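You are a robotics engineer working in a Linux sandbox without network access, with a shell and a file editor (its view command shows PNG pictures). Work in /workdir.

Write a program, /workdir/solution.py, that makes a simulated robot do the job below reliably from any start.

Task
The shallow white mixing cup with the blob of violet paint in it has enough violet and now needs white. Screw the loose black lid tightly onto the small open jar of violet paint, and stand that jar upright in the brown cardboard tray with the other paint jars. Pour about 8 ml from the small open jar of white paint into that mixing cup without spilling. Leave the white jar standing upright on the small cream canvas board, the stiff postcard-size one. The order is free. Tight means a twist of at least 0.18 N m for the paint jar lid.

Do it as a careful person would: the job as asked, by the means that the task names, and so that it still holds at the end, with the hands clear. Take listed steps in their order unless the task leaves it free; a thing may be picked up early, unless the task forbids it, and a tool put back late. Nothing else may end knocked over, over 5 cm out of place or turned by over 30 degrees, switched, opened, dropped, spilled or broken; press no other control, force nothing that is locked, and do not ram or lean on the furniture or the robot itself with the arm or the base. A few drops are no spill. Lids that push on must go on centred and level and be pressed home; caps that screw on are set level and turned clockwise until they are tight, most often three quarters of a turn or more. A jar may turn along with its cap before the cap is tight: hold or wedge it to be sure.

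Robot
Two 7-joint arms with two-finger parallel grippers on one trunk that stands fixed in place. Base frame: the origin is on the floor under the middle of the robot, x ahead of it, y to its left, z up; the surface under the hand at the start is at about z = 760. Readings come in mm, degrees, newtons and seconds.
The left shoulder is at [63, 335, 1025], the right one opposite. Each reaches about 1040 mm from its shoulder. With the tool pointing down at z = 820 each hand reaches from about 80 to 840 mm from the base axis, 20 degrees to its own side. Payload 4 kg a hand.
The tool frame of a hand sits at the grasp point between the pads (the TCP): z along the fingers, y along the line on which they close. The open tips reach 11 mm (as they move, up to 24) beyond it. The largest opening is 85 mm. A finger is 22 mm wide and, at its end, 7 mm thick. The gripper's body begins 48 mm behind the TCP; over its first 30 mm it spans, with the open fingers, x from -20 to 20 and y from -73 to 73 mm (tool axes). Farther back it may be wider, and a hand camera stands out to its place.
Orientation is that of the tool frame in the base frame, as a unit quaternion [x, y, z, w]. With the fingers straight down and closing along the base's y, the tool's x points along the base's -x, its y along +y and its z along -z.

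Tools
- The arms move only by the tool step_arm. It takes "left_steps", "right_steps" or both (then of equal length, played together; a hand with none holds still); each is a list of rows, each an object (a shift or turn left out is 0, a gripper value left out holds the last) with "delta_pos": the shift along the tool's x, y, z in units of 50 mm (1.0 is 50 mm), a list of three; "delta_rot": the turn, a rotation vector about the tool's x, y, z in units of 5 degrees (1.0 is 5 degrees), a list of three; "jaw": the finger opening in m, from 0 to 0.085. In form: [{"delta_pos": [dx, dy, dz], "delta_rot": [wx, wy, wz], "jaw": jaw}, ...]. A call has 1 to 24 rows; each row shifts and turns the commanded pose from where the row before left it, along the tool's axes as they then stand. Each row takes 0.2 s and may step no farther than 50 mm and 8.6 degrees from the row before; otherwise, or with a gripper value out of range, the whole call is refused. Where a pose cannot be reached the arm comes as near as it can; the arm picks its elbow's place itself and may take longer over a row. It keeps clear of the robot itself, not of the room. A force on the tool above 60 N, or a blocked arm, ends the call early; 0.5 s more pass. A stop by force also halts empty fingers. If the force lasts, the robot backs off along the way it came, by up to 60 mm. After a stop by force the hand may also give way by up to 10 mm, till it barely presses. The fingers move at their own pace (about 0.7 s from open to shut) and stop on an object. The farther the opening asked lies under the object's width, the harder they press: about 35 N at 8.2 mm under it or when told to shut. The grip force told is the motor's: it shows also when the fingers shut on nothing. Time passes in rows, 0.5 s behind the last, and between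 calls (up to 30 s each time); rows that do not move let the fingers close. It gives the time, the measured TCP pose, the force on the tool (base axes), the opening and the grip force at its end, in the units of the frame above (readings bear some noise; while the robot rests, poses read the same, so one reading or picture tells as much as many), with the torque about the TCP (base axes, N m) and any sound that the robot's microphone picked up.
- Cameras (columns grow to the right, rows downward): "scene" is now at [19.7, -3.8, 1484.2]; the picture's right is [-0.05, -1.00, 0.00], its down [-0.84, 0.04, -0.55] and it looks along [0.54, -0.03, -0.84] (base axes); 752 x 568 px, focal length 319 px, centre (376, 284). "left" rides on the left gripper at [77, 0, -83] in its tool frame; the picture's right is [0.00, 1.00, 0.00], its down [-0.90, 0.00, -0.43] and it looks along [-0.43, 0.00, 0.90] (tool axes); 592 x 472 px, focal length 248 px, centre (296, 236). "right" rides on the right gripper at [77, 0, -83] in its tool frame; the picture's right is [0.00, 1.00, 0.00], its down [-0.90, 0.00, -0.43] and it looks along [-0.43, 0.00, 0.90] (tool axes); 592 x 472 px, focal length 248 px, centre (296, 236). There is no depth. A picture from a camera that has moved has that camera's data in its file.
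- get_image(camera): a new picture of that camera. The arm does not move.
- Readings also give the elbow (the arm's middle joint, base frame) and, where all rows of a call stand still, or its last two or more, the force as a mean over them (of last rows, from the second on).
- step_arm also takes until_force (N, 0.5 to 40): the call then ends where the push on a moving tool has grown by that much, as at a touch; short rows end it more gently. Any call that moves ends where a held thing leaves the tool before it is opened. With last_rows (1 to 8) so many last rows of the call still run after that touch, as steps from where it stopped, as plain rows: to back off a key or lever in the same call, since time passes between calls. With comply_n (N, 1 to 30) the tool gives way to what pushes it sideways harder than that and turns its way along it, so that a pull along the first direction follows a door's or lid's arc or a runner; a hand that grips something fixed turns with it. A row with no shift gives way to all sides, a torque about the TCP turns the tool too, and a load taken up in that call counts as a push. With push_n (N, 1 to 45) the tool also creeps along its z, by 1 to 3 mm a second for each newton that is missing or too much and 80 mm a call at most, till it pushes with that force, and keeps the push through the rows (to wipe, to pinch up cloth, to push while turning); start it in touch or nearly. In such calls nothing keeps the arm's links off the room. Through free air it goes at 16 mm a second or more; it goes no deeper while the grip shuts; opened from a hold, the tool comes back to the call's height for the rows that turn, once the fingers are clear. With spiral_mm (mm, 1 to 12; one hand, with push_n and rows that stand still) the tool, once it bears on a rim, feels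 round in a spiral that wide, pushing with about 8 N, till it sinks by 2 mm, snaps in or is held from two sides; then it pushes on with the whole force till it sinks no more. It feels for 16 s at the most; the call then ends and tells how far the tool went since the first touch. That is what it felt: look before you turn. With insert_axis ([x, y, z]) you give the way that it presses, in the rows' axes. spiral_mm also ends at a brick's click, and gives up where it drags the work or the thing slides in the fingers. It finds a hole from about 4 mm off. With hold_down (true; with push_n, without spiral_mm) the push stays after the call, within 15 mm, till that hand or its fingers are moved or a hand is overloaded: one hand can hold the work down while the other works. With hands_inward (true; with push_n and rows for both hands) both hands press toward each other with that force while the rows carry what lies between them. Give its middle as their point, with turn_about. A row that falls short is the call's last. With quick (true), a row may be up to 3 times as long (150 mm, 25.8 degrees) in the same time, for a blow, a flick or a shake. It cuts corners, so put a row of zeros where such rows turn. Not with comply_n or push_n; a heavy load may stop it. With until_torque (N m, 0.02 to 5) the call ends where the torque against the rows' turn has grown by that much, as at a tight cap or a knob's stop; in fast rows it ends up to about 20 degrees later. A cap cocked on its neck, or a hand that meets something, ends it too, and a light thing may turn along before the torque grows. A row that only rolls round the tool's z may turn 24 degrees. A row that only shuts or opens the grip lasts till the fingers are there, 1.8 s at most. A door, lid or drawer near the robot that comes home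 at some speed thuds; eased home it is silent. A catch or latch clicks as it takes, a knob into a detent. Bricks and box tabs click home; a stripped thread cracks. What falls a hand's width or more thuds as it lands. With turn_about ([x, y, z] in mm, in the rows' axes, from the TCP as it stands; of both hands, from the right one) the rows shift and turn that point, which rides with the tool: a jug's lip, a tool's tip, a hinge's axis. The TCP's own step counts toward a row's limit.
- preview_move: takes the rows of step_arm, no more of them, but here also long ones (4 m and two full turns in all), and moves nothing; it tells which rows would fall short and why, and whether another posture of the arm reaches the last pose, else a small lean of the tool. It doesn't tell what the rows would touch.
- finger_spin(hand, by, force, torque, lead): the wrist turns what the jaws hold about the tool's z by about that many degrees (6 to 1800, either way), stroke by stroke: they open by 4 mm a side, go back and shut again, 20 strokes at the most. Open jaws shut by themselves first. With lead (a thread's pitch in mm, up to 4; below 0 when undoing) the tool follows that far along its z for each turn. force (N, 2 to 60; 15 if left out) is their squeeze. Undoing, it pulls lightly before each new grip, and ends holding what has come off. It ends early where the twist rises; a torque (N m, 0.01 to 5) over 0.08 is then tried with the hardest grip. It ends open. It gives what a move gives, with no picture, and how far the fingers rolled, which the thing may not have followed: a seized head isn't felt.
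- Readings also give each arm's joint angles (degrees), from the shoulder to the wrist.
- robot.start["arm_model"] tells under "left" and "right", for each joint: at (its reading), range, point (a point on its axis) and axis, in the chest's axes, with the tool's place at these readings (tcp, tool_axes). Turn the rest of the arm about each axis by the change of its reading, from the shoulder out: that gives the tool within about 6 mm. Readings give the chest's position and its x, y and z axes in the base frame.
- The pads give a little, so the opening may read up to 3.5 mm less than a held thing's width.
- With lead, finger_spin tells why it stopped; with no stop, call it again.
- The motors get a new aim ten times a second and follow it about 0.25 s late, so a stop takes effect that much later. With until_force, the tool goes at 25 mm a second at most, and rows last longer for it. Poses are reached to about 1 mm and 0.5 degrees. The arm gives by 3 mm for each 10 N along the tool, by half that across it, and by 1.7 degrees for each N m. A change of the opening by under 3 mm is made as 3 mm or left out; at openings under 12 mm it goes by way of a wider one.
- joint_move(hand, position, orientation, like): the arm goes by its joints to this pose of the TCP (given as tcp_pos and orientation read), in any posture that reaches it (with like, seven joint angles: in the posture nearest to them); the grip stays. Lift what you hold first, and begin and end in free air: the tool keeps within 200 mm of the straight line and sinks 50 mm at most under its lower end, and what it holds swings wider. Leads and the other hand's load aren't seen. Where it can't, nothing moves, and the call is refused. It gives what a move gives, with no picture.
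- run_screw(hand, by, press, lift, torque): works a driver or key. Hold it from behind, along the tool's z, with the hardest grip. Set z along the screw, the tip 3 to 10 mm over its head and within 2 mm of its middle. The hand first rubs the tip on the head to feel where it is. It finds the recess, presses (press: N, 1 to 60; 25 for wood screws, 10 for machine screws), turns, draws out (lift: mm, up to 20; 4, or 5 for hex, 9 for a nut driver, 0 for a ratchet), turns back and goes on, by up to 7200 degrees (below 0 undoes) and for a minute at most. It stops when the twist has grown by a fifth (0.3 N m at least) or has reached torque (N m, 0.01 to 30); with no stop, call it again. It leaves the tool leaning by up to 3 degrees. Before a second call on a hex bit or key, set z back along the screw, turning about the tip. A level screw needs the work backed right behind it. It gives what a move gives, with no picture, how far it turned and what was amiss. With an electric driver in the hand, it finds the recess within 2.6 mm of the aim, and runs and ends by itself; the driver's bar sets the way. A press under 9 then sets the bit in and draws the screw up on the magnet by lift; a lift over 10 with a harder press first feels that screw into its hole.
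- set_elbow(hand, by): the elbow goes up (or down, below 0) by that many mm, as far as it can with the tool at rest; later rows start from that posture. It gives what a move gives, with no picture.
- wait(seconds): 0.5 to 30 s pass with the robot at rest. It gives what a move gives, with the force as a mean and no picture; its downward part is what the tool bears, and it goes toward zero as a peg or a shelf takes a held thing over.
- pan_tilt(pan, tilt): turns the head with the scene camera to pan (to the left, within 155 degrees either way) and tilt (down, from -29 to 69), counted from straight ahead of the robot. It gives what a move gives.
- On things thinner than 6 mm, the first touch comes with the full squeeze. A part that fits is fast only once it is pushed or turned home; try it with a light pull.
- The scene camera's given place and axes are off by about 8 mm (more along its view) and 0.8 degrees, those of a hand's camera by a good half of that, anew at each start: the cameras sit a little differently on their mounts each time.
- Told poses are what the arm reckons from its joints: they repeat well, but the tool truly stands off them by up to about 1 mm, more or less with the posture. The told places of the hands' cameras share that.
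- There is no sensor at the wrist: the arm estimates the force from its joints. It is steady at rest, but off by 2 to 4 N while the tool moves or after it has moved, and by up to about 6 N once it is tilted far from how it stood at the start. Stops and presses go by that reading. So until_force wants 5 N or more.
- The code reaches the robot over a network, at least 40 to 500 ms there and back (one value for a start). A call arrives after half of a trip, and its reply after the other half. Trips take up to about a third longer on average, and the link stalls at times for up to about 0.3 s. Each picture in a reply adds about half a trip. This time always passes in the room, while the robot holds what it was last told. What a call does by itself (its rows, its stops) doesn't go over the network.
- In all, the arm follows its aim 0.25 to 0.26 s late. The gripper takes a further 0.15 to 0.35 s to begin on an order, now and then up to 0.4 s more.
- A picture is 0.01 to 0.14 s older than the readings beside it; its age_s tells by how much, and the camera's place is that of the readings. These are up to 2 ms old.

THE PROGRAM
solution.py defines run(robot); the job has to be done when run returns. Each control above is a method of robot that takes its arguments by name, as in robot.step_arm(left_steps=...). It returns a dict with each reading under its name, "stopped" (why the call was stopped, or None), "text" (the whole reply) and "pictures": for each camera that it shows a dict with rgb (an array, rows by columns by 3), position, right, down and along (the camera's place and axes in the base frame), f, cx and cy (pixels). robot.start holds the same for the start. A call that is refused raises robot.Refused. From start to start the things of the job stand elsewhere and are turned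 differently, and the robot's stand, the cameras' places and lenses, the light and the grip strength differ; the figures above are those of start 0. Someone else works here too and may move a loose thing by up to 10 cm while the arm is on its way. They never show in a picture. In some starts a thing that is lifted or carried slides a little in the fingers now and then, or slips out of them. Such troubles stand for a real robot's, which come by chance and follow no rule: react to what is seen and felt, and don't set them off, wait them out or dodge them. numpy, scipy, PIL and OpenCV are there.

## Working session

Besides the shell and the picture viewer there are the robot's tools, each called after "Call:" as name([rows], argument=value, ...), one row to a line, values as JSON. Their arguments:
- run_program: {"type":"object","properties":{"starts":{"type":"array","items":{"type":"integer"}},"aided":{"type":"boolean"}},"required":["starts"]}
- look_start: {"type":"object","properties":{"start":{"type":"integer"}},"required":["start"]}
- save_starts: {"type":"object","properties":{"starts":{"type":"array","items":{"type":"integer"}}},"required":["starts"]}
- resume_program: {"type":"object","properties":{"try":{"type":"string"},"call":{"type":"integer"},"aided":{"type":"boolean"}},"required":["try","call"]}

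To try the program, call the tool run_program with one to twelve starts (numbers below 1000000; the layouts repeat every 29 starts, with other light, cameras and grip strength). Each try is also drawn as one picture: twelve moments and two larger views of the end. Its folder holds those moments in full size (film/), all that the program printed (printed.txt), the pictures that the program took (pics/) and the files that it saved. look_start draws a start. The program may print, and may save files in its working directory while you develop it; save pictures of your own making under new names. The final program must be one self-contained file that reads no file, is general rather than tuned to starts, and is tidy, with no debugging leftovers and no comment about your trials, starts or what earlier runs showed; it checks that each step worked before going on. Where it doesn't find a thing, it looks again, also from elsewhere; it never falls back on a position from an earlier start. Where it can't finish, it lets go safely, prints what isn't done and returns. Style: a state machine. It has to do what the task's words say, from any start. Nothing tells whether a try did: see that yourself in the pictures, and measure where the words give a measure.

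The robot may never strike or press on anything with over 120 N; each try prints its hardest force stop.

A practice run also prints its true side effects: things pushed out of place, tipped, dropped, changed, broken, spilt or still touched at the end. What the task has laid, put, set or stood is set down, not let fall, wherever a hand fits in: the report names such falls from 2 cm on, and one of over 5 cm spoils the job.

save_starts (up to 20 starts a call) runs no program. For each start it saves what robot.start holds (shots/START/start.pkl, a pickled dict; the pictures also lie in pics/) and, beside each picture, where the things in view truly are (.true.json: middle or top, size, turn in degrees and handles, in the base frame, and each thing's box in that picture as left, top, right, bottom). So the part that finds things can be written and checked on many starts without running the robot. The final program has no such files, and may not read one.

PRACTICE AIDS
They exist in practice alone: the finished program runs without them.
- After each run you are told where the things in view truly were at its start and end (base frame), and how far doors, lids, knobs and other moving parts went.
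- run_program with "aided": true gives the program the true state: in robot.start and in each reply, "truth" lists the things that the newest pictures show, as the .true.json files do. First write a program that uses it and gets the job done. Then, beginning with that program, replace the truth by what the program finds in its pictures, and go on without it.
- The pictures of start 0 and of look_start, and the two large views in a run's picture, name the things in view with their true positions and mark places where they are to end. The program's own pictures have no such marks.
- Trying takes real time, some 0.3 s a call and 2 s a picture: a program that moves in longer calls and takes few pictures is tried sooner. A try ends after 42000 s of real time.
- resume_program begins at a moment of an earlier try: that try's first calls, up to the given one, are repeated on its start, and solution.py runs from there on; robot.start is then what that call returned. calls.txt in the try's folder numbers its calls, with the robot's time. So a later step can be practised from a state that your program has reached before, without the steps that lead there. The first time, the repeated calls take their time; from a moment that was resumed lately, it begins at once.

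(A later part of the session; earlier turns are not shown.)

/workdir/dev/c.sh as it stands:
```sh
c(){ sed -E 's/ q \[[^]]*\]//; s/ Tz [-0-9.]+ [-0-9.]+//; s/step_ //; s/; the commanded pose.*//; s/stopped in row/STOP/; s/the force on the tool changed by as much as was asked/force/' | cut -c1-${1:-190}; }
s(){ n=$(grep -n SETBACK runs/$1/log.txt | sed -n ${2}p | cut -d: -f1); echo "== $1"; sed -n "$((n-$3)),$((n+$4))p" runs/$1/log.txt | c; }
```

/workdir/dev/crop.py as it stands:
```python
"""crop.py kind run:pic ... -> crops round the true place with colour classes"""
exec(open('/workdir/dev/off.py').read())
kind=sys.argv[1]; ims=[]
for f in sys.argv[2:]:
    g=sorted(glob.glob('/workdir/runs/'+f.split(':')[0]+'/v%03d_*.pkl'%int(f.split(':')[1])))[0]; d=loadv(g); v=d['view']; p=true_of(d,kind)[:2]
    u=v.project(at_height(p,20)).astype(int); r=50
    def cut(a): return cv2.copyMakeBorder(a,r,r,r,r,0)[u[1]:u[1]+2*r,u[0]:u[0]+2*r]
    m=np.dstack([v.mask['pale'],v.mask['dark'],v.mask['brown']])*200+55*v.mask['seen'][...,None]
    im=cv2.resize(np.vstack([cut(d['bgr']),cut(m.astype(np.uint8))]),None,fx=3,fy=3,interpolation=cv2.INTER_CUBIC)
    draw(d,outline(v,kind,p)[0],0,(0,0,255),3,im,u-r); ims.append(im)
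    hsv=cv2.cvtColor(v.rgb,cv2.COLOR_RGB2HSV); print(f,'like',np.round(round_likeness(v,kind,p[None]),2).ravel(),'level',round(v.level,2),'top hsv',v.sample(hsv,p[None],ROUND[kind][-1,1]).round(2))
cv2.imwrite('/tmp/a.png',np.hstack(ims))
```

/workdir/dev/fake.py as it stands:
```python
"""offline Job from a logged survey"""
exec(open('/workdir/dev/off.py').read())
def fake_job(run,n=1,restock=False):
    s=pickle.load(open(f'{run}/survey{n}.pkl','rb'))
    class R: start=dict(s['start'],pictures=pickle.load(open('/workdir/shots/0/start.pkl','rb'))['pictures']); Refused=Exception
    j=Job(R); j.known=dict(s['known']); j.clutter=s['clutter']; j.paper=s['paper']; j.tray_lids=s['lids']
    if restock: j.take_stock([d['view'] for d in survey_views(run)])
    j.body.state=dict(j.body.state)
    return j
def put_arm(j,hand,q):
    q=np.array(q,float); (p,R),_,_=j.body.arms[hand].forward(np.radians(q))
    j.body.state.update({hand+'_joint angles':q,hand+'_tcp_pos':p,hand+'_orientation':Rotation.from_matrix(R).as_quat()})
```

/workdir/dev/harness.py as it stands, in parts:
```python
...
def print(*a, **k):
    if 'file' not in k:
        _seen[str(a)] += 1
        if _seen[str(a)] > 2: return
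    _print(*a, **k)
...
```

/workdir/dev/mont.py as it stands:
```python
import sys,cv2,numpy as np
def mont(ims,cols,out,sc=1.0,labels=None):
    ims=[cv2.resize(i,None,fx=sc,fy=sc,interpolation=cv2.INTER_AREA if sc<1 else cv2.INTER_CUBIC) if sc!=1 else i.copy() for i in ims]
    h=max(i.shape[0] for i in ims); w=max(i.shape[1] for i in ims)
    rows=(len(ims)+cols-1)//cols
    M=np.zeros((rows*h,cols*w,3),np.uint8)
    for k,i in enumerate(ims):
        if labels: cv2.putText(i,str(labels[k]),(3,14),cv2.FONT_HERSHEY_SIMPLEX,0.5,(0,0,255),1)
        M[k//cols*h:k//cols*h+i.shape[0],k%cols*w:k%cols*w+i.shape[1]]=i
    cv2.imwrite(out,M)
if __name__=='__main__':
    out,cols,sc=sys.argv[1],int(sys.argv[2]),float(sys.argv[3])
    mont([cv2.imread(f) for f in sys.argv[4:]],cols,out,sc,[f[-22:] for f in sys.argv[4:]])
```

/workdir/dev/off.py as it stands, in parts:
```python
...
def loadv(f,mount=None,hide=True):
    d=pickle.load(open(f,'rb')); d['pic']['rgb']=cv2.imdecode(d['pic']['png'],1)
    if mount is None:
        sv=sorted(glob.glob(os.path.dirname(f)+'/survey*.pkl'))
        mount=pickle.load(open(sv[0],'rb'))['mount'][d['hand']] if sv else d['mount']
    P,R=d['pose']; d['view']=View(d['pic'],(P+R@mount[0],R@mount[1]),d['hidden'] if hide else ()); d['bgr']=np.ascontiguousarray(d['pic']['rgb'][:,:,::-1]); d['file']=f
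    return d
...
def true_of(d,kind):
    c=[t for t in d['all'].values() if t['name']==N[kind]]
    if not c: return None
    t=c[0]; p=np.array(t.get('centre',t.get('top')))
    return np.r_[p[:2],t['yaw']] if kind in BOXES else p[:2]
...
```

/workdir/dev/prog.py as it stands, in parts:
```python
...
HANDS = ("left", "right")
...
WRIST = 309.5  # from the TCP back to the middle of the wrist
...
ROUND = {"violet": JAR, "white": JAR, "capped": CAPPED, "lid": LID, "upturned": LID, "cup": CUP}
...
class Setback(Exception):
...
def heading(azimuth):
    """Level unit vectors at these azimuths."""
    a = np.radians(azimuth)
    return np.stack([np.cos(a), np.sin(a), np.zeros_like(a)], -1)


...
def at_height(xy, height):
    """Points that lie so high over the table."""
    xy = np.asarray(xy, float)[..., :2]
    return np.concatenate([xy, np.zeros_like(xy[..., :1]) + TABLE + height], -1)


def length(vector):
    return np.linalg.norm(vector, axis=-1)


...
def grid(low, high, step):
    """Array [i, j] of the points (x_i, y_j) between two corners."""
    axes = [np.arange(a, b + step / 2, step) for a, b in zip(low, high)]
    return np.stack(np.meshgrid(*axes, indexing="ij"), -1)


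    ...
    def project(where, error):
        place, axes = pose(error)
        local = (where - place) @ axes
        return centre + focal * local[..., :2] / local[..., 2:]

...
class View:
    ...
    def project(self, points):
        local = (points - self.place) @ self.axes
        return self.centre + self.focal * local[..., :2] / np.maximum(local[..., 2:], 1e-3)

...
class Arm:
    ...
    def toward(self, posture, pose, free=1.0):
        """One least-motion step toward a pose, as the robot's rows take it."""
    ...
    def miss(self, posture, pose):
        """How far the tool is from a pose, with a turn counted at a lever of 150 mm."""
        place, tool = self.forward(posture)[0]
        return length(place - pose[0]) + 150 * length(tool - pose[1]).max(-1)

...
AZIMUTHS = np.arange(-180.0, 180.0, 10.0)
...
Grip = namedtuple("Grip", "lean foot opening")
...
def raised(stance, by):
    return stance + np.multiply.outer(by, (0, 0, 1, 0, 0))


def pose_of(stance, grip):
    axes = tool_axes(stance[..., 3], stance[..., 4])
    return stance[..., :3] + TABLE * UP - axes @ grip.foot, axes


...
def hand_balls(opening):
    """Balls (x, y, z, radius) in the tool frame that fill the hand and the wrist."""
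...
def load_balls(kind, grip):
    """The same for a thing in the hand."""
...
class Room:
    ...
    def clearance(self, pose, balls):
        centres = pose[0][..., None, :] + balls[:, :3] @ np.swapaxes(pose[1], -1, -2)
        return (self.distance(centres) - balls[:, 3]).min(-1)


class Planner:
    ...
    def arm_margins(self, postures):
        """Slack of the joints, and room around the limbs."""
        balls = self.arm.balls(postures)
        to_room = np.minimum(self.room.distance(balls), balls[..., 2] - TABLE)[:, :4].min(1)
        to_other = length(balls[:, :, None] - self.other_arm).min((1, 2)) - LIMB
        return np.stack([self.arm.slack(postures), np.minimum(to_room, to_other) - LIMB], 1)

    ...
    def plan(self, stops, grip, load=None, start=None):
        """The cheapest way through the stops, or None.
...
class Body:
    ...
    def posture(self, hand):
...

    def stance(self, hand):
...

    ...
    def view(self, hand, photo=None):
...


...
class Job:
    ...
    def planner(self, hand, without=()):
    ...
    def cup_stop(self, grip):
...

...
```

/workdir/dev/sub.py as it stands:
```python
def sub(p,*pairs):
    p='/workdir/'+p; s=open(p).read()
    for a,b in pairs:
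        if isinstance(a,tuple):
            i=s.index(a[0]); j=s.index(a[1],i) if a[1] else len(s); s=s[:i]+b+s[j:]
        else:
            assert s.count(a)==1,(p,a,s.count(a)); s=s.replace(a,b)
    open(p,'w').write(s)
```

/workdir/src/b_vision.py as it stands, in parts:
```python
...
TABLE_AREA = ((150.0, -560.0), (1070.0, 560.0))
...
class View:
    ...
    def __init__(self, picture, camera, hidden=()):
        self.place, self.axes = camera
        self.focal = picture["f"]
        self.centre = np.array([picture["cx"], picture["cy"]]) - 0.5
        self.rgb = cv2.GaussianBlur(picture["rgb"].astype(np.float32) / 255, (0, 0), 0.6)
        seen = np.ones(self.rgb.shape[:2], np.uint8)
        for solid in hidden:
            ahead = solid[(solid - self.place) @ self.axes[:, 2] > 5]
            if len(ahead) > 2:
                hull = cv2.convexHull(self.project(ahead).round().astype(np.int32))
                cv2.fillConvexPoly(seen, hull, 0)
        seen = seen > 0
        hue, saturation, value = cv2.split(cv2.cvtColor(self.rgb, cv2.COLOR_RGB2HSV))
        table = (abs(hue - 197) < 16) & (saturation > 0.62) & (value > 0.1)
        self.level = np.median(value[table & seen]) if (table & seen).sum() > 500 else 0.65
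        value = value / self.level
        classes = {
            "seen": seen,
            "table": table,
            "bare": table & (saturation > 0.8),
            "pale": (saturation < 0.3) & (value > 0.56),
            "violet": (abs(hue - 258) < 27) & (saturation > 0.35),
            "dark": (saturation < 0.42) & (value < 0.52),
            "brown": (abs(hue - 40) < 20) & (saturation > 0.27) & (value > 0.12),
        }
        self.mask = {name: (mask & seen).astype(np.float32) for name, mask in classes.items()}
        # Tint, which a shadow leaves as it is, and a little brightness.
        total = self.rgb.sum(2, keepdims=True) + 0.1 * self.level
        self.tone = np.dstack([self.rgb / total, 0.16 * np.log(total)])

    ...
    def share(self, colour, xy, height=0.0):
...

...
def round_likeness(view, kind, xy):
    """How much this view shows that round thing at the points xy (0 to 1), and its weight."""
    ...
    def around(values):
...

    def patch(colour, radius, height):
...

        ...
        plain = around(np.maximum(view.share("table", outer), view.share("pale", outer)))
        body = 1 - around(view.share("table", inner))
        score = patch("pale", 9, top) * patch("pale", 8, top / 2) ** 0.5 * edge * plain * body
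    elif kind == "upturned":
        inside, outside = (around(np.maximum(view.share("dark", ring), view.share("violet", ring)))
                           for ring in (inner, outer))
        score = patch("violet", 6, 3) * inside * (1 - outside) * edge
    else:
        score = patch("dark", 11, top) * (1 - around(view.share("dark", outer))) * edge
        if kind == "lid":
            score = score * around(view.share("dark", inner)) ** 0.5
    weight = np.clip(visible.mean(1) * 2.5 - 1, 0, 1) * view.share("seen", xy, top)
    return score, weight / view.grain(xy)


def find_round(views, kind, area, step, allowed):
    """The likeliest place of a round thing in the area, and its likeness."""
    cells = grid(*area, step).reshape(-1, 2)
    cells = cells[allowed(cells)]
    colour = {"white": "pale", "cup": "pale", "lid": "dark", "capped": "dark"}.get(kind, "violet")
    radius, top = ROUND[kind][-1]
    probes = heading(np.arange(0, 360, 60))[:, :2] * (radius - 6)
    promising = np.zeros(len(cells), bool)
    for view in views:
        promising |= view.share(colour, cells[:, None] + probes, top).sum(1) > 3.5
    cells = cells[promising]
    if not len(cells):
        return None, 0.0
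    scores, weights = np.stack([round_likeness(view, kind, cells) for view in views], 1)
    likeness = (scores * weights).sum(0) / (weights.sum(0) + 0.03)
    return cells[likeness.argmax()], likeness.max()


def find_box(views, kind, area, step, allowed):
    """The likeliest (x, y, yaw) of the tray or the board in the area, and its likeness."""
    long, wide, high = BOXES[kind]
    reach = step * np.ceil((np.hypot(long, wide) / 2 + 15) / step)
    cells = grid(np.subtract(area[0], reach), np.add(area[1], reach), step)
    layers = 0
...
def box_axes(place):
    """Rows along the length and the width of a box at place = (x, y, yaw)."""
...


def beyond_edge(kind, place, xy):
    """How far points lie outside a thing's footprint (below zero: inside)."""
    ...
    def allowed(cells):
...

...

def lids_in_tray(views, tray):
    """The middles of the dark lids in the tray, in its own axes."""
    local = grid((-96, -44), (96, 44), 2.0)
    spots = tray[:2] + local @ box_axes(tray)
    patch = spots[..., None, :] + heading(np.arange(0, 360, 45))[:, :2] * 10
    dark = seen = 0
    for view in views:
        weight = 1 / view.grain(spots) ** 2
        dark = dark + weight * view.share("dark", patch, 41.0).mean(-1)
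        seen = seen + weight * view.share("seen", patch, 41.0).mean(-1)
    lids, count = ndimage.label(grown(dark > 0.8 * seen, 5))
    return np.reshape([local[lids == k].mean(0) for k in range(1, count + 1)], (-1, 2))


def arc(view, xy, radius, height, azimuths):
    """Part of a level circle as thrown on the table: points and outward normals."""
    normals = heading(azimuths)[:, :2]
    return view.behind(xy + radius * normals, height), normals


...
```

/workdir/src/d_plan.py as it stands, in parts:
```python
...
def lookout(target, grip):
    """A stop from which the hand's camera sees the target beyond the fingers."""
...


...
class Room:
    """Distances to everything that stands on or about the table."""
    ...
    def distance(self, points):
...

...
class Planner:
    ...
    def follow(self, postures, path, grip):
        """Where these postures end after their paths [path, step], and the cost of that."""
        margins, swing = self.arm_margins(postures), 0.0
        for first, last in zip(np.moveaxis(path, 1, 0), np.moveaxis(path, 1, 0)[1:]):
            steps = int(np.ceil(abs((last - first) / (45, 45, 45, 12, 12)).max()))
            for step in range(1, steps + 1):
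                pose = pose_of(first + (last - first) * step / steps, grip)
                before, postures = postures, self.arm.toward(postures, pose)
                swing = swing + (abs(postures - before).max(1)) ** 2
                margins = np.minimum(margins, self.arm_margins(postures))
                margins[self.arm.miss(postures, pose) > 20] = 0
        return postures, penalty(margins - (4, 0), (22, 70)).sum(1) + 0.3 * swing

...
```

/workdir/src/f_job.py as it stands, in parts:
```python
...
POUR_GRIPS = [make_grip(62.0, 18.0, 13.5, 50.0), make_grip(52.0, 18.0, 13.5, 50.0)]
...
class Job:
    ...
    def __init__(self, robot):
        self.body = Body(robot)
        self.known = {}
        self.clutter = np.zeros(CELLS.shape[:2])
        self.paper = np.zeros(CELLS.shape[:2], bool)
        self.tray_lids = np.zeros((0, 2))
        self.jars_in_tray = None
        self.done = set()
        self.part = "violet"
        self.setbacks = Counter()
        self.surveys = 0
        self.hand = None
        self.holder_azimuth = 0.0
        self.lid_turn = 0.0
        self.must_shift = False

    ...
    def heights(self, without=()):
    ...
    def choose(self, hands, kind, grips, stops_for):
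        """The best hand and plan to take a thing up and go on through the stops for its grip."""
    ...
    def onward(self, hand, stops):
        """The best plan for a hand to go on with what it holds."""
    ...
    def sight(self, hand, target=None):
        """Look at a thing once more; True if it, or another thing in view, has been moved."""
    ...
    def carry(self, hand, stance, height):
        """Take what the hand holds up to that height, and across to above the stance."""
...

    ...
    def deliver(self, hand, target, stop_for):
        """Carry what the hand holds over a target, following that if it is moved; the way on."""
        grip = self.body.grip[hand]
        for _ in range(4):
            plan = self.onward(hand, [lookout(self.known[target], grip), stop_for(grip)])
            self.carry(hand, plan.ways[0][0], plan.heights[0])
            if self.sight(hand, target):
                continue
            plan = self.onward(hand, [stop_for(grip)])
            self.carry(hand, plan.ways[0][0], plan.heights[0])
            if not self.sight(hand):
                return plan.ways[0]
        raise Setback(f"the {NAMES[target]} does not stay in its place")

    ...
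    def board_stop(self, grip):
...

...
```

View /tmp/a.png

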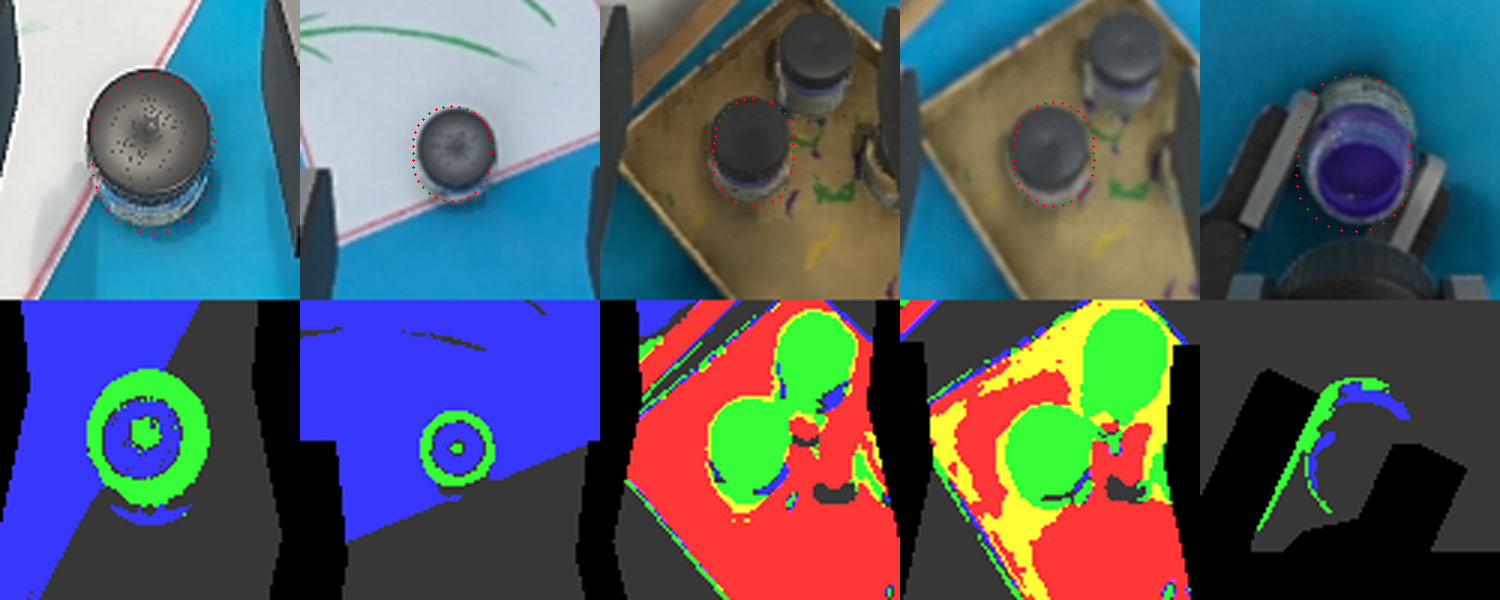

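```bash
cd /workdir && cat > /tmp/e.py <<'E'
exec(open('/workdir/dev/sub.py').read())
sub('src/b_vision.py',
('''        classes = {''','''        brown = (abs(hue - 40) < 20) & (saturation > 0.27) & (value > 0.12)
        dark = (saturation < 0.42) & (value < 0.52) & ~brown
        classes = {'''),
('''            "dark": (saturation < 0.42) & (value < 0.52),
            "brown": (abs(hue - 40) < 20) & (saturation > 0.27) & (value > 0.12),
''','''            "brown": brown,
            "dark": dark,
            "grey": dark | (saturation < 0.25) & (value < 0.8),
'''),
('''        score = patch("dark", 11, top) * (1 - around(view.share("dark", outer))) * edge
''','''        # Seen from straight above, a black lid has a sheen all over but for its edge.
        rim = view.share("dark", xy[:, None] + 12 * heading(np.arange(0, 360, 30))[:, :2], top - 1)
        black = patch("grey", 9, top) * np.minimum(rim.mean(1) / 0.8, 1)
        score = black * (1 - around(view.share("dark", outer))) * edge
'''),
('"lid": "dark", "capped": "dark"}','"lid": "grey", "capped": "grey"}'),
('''def find_round(views, kind, area, step, allowed):
    """The likeliest place of a round thing in the area, and its likeness."""
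    cells = grid(*area, step).reshape(-1, 2)
    cells = cells[allowed(cells)]
''','''def round_candidates(views, kind, cells):
    """Those of the cells where a round thing may stand, and its likeness there."""
'''),
('''    if not len(cells):
        return None, 0.0
    scores, weights = np.stack([round_likeness(view, kind, cells) for view in views], 1)
    likeness = (scores * weights).sum(0) / (weights.sum(0) + 0.03)
    return cells[likeness.argmax()], likeness.max()
''','''    if not len(cells):
        return cells, np.zeros(0)
    scores, weights = np.stack([round_likeness(view, kind, cells) for view in views], 1)
    return cells, (scores * weights).sum(0) / (weights.sum(0) + 0.03)


def find_round(views, kind, area, step, allowed):
    """The likeliest place of a round thing in the area, and its likeness."""
    cells = grid(*area, step).reshape(-1, 2)
    cells, likeness = round_candidates(views, kind, cells[allowed(cells)])
    return (cells[likeness.argmax()], likeness.max()) if len(cells) else (None, 0.0)
'''),
(('def lids_in_tray','def arc('),'''def jars_in_tray(views, tray):
    """Where capped jars stand in the tray, in its own axes."""
    local = grid((-94, -42), (94, 42), 2.0).reshape(-1, 2)
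    spots, likeness = round_candidates(views, "capped", tray[:2] + local @ box_axes(tray))
    jars = []
    while likeness.max(initial=0) > 0.25:
        apart = length(spots - spots[likeness.argmax()])
        near = (apart < 8) & (likeness > 0.8 * likeness.max())
        jars.append(np.average(spots[near], 0, likeness[near]))
        likeness = likeness * (apart > 28)
    return (np.reshape(jars, (-1, 2)) - tray[:2]) @ box_axes(tray).T


'''))
s=open('/workdir/src/f_job.py').read().replace('self.jars_in_tray','self.other_jars').replace('lids_in_tray','jars_in_tray').replace('tray_lids','tray_jars'); open('/workdir/src/f_job.py','w').write(s)
E
python3 /tmp/e.py; sed -i 's/tray_lids/tray_jars/g; s/lids_in_tray/jars_in_tray/g' dev/*.py
cat > dev/t_jars.py <<'E'
exec(open('/workdir/dev/fake.py').read())
SL=np.array([(x,y) for x in (-75,-25,25,75) for y in (-27,27)])
for run in sys.argv[1:]:
    fs=sorted(glob.glob(run+'/v*_survey.pkl')); ds=[loadv(f) for f in fs[:6]]; j=fake_job(run); t=time.time()
    L=jars_in_tray([d['view'] for d in ds],j.known['tray']); e=np.array([l-SL[length(SL-l).argmin()] for l in L])
    o=[run[5:],len(L),'mean',e.mean(0).round(1),'max',abs(e-e.mean(0)).max().round(1),f'{time.time()-t:.1f}s']
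    for k in ('lid','capped','upturned'):
        p,l=find_round([d['view'] for d in ds],k,TABLE_AREA,4.,lambda c: np.all([beyond_edge(a,b,c)>8 for a,b in j.known.items() if a not in (k,'board')],0)); o+=[k,p,round(l,2)]
    print(*o,flush=True)
E
(python3 dev/t_jars.py runs/010* runs/009* > /tmp/o1 & python3 dev/t_jars.py runs/012* >/tmp/o2; wait); cat /tmp/o1 /tmp/o2; python3 dev/crop.py capped 012_start0:33 012_start20:12 012_start2:16 012_start13:16
. dev/c.sh; s 012_start13 3 12 0 | grep -v '^   \.' ;  s 012_start13 5 16 0 | grep -v '^   \.'
```

```text
010_start1 6 mean [-1.4  1.5] max 1.0 0.3s lid [646. 188.] 0.68 capped [ 586. -516.] 0.43 upturned [662. 112.] 0.13
010_start10 6 mean [-1.  -1.5] max 0.5 0.3s lid [650. 236.] 0.82 capped [ 554. -480.] 0.41 upturned [598. -20.] 0.36
010_start11 6 mean [0.6 0.5] max 0.7 0.2s lid [646. 188.] 0.64 capped [ 586. -520.] 0.41 upturned [722. 136.] 0.16
010_start12 6 mean [-0.3 -0.3] max 1.0 0.2s lid [598. 188.] 0.77 capped [ 502. -528.] 0.39 upturned [ 634. -136.] 0.13
010_start14 6 mean [ 0.8 -0.9] max 1.0 0.2s lid [602. 192.] 0.89 capped [ 502. -520.] 0.42 upturned [494. 116.] 0.17
010_start15 6 mean [1.  0.2] max 1.2 0.2s lid [598. 188.] 0.68 capped [ 502. -532.] 0.42 upturned [ 710. -164.] 0.17
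010_start16 6 mean [2.6 0.4] max 1.3 0.3s lid [602. 140.] 0.74 capped [ 530. -560.] 0.35 upturned [ 534. -192.] 0.13
010_start3 6 mean [-0.6 -1.5] max 1.0 0.2s lid [650. 240.] 0.72 capped [ 546. -480.] 0.41 upturned [ 562. -100.] 0.15
010_start4 6 mean [1.5 1.1] max 0.5 0.3s lid [650. 140.] 0.77 capped [ 582. -560.] 0.44 upturned [598.  16.] 0.33
010_start5 6 mean [0.4 0.3] max 0.9 0.2s lid [602. 188.] 0.55 capped [ 494. -520.] 0.4 upturned [ 514. -204.] 0.14
010_start6 6 mean [-0.9 -1.2] max 1.8 0.2s lid [602. 140.] 0.67 capped [ 534. -560.] 0.34 upturned [470. 128.] 0.2
010_start7 6 mean [-0.2  1. ] max 1.2 0.2s lid [598. 188.] 0.79 capped [ 502. -532.] 0.44 upturned [ 498. -188.] 0.17
009_start0 6 mean [0.3 0.7] max 0.9 0.2s lid [598. 240.] 0.78 capped [ 498. -480.] 0.4 upturned [ 650. -164.] 0.11
009_start18 6 mean [-2.  -1.5] max 1.0 0.2s lid [650. 140.] 0.73 capped [ 582. -560.] 0.41 upturned [542. 120.] 0.15
009_start9 6 mean [-1.1  1.5] max 1.0 0.3s lid [650. 192.] 0.6 capped [ 582. -508.] 0.4 upturned [ 738. -160.] 0.15
012_start0 6 mean [0.3 0.7] max 0.7 0.2s lid [602. 240.] 0.8 capped [ 498. -480.] 0.4 upturned [ 666. -132.] 0.14
012_start13 6 mean [-0.5  1.6] max 1.6 0.2s lid [598. 192.] 0.7 capped [ 502. -528.] 0.4 upturned [510. 116.] 0.19
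012_start17 6 mean [0.7 2.6] max 1.2 0.2s lid [602. 240.] 0.76 capped [ 502. -480.] 0.4 upturned [ 498. -156.] 0.14
012_start19 6 mean [-0.3 -1.1] max 1.5 0.2s lid [602. 192.] 0.72 capped [ 502. -532.] 0.39 upturned [582. -76.] 0.14
012_start2 6 mean [-1.2 -0.4] max 1.3 0.2s lid [598. 188.] 0.74 capped [ 498. -532.] 0.4 upturned [466. 196.] 0.18
012_start20 6 mean [0.4 0.9] max 1.1 0.3s lid [602. 188.] 0.7 capped [ 534. -512.] 0.41 upturned [570. -84.] 0.19
012_start22 6 mean [-0.9  2.4] max 0.9 0.3s lid [750. 140.] 0.7 capped [1018. -380.] 0.34 upturned [670.  60.] 0.16
012_start25 6 mean [-0.4  1.7] max 1.0 0.3s lid [650. 140.] 0.77 capped [ 582. -560.] 0.39 upturned [ 806. -196.] 0.19
012_start0:33 like [0.99 1.14] level 0.81 top hsv [[40.8   0.07  0.34]]
012_start20:12 like [0.67 0.79] level 0.67 top hsv [[2.1216e+02 1.2000e-01 3.7000e-01]]
012_start2:16 like [0.78 0.78] level 0.67 top hsv [[1.5518e+02 4.0000e-02 1.8000e-01]]
012_start13:16 like [0.68 0.79] level 0.93 top hsv [[2.0224e+02 1.1000e-01 3.0000e-01]]
== 012_start13
STATE pour 495.0 real 743
  pic 32 left ('white ', [363.0, 304.0, 779.0], -1.0, 0)
  plan 52.0 white cost 17.81 [273.0, 333.0, 15.0, -70.0, 52.0] [345.5, 269.1, 55.0, -110.0, 52.0] [15.0, 55.0]  0.2s
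  pic 33 left ('white ', [273.0, 334.0, 795.0], 48.0, 0)
  find cup 135.0 [319.6, 204.6] ERR [-0.4, 3.6] 0.0s
  plan 52.0 white NONE 0.1s
SETBACK there is no clear way on with the white jar
== 012_start13
  pic 47 left
  find white 135.0 [419.8, 260.5] ERR [-0.2, 0.5] 0.1s
STATE pour 681.8 real 985
  pic 48 left ('white ', [419.0, 260.0, 779.0], 48.0, 0)
  plan 52.0 white cost 2.69 [390.3, 321.5, 15.0, -120.0, 52.0] [344.9, 267.9, 55.0, -110.0, 52.0] [15.0, 55.0]  0.2s
  pic 49 left ('white ', [391.0, 321.0, 794.0], 48.0, 0)
  find cup 135.0 [321.5, 203.6] ERR [1.5, 2.6] 0.0s
  plan 52.0 white NONE 0.1s
SETBACK there is no clear way on with the white jar
```

```bash
cd /workdir && sed -i 's/^TABLE_AREA = .*/TABLE_AREA = ((150.0, -440.0), (1070.0, 480.0))/' src/b_vision.py && cat >> dev/fake.py <<'E'
def job_at(run,pic):
    """the Job as it stood at a picture"""
    import re,ast
    n=0; q={}
    for l in open(run+'/log.txt'):
        if l.startswith('STATE survey'): n+=1
        m=re.match(r'   \. [\d.]+ \w+ (\w) .* q (\[.*?\])',l)
        if m: q[m[1]]=ast.literal_eval(m[2])
        if l.startswith(f'  pic {pic} '): break
    j=fake_job(run,n); d=loadv(glob.glob(run+'/v%03d_*.pkl'%pic)[0]); j.known=dict(d['known'])
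    for h in HANDS: put_arm(j,h,q[h[0]])
    h=d['hand']; j.body.grip[h]=Grip(*d['grip']); j.body.holds=d['holds']; j.hand=h
    return j,d
E
cat > /tmp/t.py <<'E'
exec(open('/workdir/dev/fake.py').read())
j,d=job_at('runs/012_start13',49); g=j.body.grip['left']
for cup in (j.known['cup'],np.array([321.5,203.6])):
    j.known['cup']=cup; P=j.planner('left',['white','board']); st=j.cup_stop(g); balls=np.vstack([hand_balls(g.opening),load_balls('white',g)])
    pose=pose_of(st.ways,g); c=P.room.clearance(pose,balls); reach=length(pose[0]-WRIST*pose[1][...,2]-P.arm.points[1])
    print(cup, j.body.stance('left').round())
    for k in range(len(AZIMUTHS)):
        if reach[k].min()>240 and reach[k].max()<742: print(AZIMUTHS[k],c[k].round().astype(int),reach[k].min().round(),reach[k].max().round())
    p=P.plan([st],g,'white',j.body.stance('left')); print(p and p.cost)
E
python3 /tmp/t.py
```

```text
[320.30298577 200.24419272] [387. 322.  13. 239.  52.]
-150.0 [12 14 14 14 14 10 14 14 14 14] 252.0 542.0
-140.0 [30 14 14 14 14 20 14 14 14 14] 283.0 514.0
-130.0 [30 14 14 14 14 20 14 14 14 14] 311.0 482.0
-120.0 [30 14 14 14 14 20 14 14 14 14] 315.0 447.0
-110.0 [30 14 14 14 14 20 14 14 14 14] 319.0 424.0
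-100.0 [16 14 14 14 14 20 14 14 14 14] 299.0 455.0
-90.0 [-2 14 14 14 14 20 14 14 14 14] 277.0 482.0
-80.0 [-16  14  14  14  14  20  14  14  14  14] 246.0 505.0
30.0 [-43  14  14  14  14  20  14  14  14  14] 266.0 494.0
40.0 [-23  14  14  14  14  20  14  14  14  14] 288.0 469.0
50.0 [23 14 14 14 14 20 14 14 14 14] 310.0 440.0
60.0 [30 14 14 14 14 20 14 14 14 14] 317.0 428.0
70.0 [30 14 14 14 14 20 14 14 14 14] 313.0 465.0
80.0 [29 14 14 14 14 20 14 14 14 14] 298.0 499.0
90.0 [29 14 14 14 14 15 14 14 14 14] 267.0 529.0
None
[321.5 203.6] [387. 322.  13. 239.  52.]
-150.0 [12 14 14 14 14 13 14 14 14 14] 250.0 543.0
-140.0 [30 14 14 14 14 20 14 14 14 14] 281.0 516.0
-130.0 [28 14 14 14 14 20 14 14 14 14] 310.0 484.0
-120.0 [30 14 14 14 14 20 14 14 14 14] 314.0 449.0
-110.0 [29 14 14 14 14 20 14 14 14 14] 319.0 422.0
-100.0 [16 14 14 14 14 20 14 14 14 14] 300.0 452.0
-90.0 [-5 14 14 14 14 20 14 14 14 14] 278.0 480.0
-80.0 [-17  14  14  14  14  20  14  14  14  14] 248.0 503.0
30.0 [-41  14  14  14  14  20  14  14  14  14] 264.0 495.0
40.0 [-23  14  14  14  14  20  14  14  14  14] 286.0 470.0
50.0 [22 14 14 14 14 20 14 14 14 14] 308.0 441.0
60.0 [30 14 14 14 14 20 14 14 14 14] 317.0 425.0
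70.0 [30 14 14 14 14 20 14 14 14 14] 313.0 462.0
80.0 [32 14 14 14 14 20 14 14 14 14] 300.0 496.0
90.0 [32 14 14 14 14 14 14 14 14 14] 269.0 526.0
2.3437053932955214
```

```bash
cd /workdir && cat > /tmp/t.py <<'E'
exec(open('/workdir/dev/fake.py').read())
j,d=job_at('runs/012_start13',49); g=j.body.grip['left']; A=j.body.arms['left']
print(np.degrees(A.low).round(),np.degrees(A.high).round())
P=j.planner('left',['white','board']); st=j.cup_stop(g)
for az in (-110,):
    w=st.ways[list(AZIMUTHS).index(az)].copy(); s=j.body.stance('left'); w[:,3]+=360
    path=np.vstack([s,raised(s,55-s[2]),w]); q=P.posture[None]
    for a,b in zip(path,path[1:]):
        n=int(np.ceil(abs((b-a)/(45,45,45,12,12)).max()))
        for k in range(1,n+1):
            pose=pose_of((a+(b-a)*k/n)[None],g); q=A.toward(q,pose); print((a+(b-a)*k/n).round().astype(int),np.degrees(q[0]).round().astype(int),A.miss(q,pose).round(),P.arm_margins(q).round())
E
python3 /tmp/t.py | head -18; grep -A40 'STATE pour' runs/012_start17/log.txt | grep -o ' \[[-0-9., ]*\] w\| q \[[^]]*\]' | paste - - | sed -n '3,30p' | awk 'NR%3==1'
```

```text
[-175. -126. -175.    2. -175. -117. -175.] [175. 126. 175. 145. 175. 117. 175.]
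[387 322  55 239  52] [-59  74 -68  94  21  78 109] [3.] [[ 39. 173.]]
[366 295  55 245  52] [-63  73 -68 103  20  69 105] [3.] [[ 42. 170.]]
[345 268  55 250  52] [-66  71 -68 112  19  59 100] [3.] [[ 33. 174.]]
[334 237  49 250  52] [-63  71 -68 117  20  52  98] [2.] [[ 28. 171.]]
[323 207  43 250  52] [-60  71 -67 121  20  46  96] [2.] [[ 24. 161.]]
[325 212  45 250  42] [-56  61 -67 124  22  41  90] [3.] [[ 21. 168.]]
[327 218  47 250  32] [-51  51 -66 127  23  37  83] [5.] [[ 18. 163.]]
[329 223  50 250  22] [-44  41 -63 129  25  34  76] [8.] [[ 16. 172.]]
[330 226  52 250  12] [-34  32 -58 131  27  32  67] [13.] [[ 14. 164.]]
[331 229  54 250   2] [-18  25 -49 131  31  33  56] [17.] [[ 14. 169.]]
[332 232  56 250  -8] [  2  23 -38 131  40  37  39] [20.] [[ 14. 183.]]
[332 232  57 250 -18] [ 18  26 -32 129  47  46  23] [19.] [[ 16. 172.]]
[332 232  59 250 -28] [ 30  32 -29 126  49  56  14] [10.] [[ 19. 166.]]
[332 231  60 250 -38] [ 39  39 -26 122  50  65   7] [7.] [[ 23. 167.]]
[330 228  67 250 -49] [ 47  46 -23 117  49  75   3] [7.] [[ 28. 149.]]
[329 224  73 250 -60] [ 53  54 -20 112  47  83   0] [5.] [[ 33. 138.]]
[330 228  67 250 -49] [ 47  46 -24 117  49  75   3] [6.] [[ 28. 149.]]
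 [450.1, -92.7, 55.0, 99.9, 52.1] w	 q [-35, 62, -53, 108, -12, 34, 108]
 [447.8, 20.6, 55.5, 130.4, -2.7] w	 q [32, 44, -22, 86, 22, 56, 69]
 [380.1, 499.8, 269.9, 220.4, -0.3] w	 q [30, 17, 74, 102, 163, -74, 8]
 [448.8, 19.1, 58.7, 130.4, -23.2] w	 q [51, 47, -11, 83, 34, 64, 53]
 [380.2, 499.7, 269.9, 220.4, -0.3] w	 q [30, 17, 74, 102, 163, -74, 8]
 [448.4, 20.3, 59.8, 130.1, -38.1] w	 q [61, 53, -5, 78, 40, 73, 45]
 [380.2, 499.7, 269.9, 220.4, -0.3] w	 q [30, 17, 74, 102, 163, -74, 8]
 [448.5, 19.4, 59.2, 130.3, -33.0] w	 q [58, 50, -7, 80, 38, 70, 47]
```

```bash
cd /workdir && cat > /tmp/e.py <<'E'
exec(open('/workdir/dev/sub.py').read())
sub('src/d_plan.py',
('''                before, postures = postures, self.arm.toward(postures, pose)
''','''                before, postures = postures, self.arm.toward(self.arm.toward(postures, pose), pose)
'''),
('self.arm.miss(postures, pose) > 20','self.arm.miss(postures, pose) > 10'))
sub('src/f_job.py',
('''            self.carry(hand, plan.ways[0][0], plan.heights[0])
            if self.sight(hand, target):
                continue
            plan = self.onward(hand, [stop_for(grip)])
            self.carry(hand, plan.ways[0][0], plan.heights[0])
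            if not self.sight(hand):
                return plan.ways[0]
''','''            planned_for = self.known[target]
            self.carry(hand, plan.ways[0][0], plan.heights[0])
            if self.sight(hand, target):
                continue
            way = plan.ways[1] + np.r_[self.known[target][:2] - planned_for[:2], 0, 0, 0]
            self.carry(hand, way[0], plan.heights[1])
            if not self.sight(hand):
                return way
'''))
E
python3 /tmp/e.py; cat > dev/t_plan2.py <<'E'
exec(open('/workdir/dev/fake.py').read())
rng=np.random.default_rng(1)
for run in sys.argv[1:]:
    j=fake_job(run); put_arm(j,'right',[-24, 9, 6, 100, -1, 71, -135]); put_arm(j,'left',[13, 10, 49, 101, -8, 72, 8])
    j.known.pop('lid'); j.known.pop('violet'); base=dict(j.known); o=[]; t=time.time()
    for trial in range(5):
        j.known=dict(base); tag=''
        if trial:
            k=('white','cup')[trial%2]
            for _ in range(50):
                p=base[k]+heading(rng.uniform(0,360))[:2]*rng.uniform(40,100)
                if p[0]>215 and Room(j.heights([k])).distance(at_height(p,0))>ROUND[k][:,0].max()+12: break
            j.known[k]=p; tag=f'{k[0]}{p.round().astype(int).tolist()}'
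        st=lambda g:[lookout(j.known['cup'],g),j.cup_stop(g),lookout(j.known['board'],g),j.board_stop(g)]
        try: h,p=j.choose(HANDS,'white',POUR_GRIPS,st); o.append(f'{h[0]}{p.cost:.1f}L{p.grip.lean:.0f}'+(tag if p.cost>7 else ''))
        except Setback: o.append('NONE'+tag)
    print(run[9:],*o,f'{(time.time()-t)/5:.0f}s',flush=True)
E
(python3 dev/t_plan2.py runs/012* runs/009_start9 runs/009_start18 > /tmp/o1 & python3 dev/t_plan2.py runs/010* >/tmp/o2; wait); cat /tmp/o1 /tmp/o2
```

```text
start0 l5.6L62 l3.1L62 l5.7L62 l3.8L62 r5.1L52 7s
start13 l4.0L52 l10.7L52c[299, 264] l4.1L52 l3.3L52 l4.0L52 5s
start17 l2.9L52 l3.7L62 l2.9L52 l2.9L62 l2.9L52 8s
start19 l3.0L62 l3.0L52 l2.9L52 l4.0L52 l3.0L62 7s
start2 r3.3L52 l2.9L52 r3.3L52 l3.2L62 r3.2L52 8s
start20 l3.2L52 l3.5L62 l3.4L52 l3.5L52 l2.9L62 6s
start22 l3.1L52 r2.9L52 l3.0L52 l3.0L52 l3.0L52 6s
start25 l2.9L62 l2.8L52 l2.8L62 l2.8L62 l2.9L62 5s
start9 l3.0L62 l2.7L62 l3.0L62 l2.8L62 l3.0L62 6s
start18 l2.7L62 l2.6L62 l2.7L62 l2.7L62 l2.6L62 7s
start1 r3.0L62 l3.1L52 r3.0L62 r4.0L52 r3.0L62 7s
start10 l2.6L62 l2.9L62 l2.7L62 l2.6L62 l2.7L62 7s
start11 r3.8L62 l2.9L62 r3.7L62 r3.1L52 r3.6L52 7s
start12 l3.0L52 l2.9L52 l2.9L52 l4.1L52 l3.0L62 6s
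start14 l5.0L52 l3.1L52 l4.9L62 l13.3L62c[226, 114] l4.7L62 6s
start15 r3.8L52 r5.0L52 r3.7L52 r4.1L52 r3.9L52 5s
start16 l4.0L62 l2.8L62 l4.0L62 l4.8L62 l4.0L62 7s
start3 r3.7L52 l2.8L62 l3.7L62 l2.8L62 l3.7L62 7s
start4 l2.9L52 l2.8L62 l2.9L52 l2.8L62 l3.0L62 7s
start5 l2.7L62 l2.7L62 l2.8L62 l2.8L62 l2.7L62 6s
start6 l3.7L62 r4.8L52 l3.6L62 l2.8L62 l3.7L62 7s
start7 l2.6L62 l2.6L62 l2.7L62 l3.2L62 l2.7L62 5s
```

```bash
cd /workdir && cat > dev/pourseq.py <<'E'
exec(open('/workdir/dev/off.py').read())
rows=[]
for run in sys.argv[1:]:
    fs=sorted(glob.glob('runs/'+run+'/v*_pour.pkl'))[-15:]; ims=[]
    for f in [fs[k] for k in (0,1,2,4,6,8,10,12,14)]:
        d=loadv(f); v=d['view']; cup=true_of(d,'cup'); u=v.project(at_height(cup,15)); r=int(62*v.focal/((at_height(cup,15)-v.place)@v.axes[:,2]))
        im=cv2.getRectSubPix(d['bgr'],(2*r,2*r),tuple(u.tolist())); im=cv2.resize(im,(220,220),interpolation=cv2.INTER_CUBIC)
        cv2.putText(im,'%d'%round(d['grip'][0]-d['stance'][4]),(3,14),0,.5,(0,0,255),1); ims.append(im)
    rows.append(np.hstack(ims))
cv2.imwrite('/tmp/a.png',np.vstack(rows))
E
python3 dev/pourseq.py 012_start0 012_start2 012_start17 012_start19 012_start20 012_start22 012_start25
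```

```text
(no output)
```

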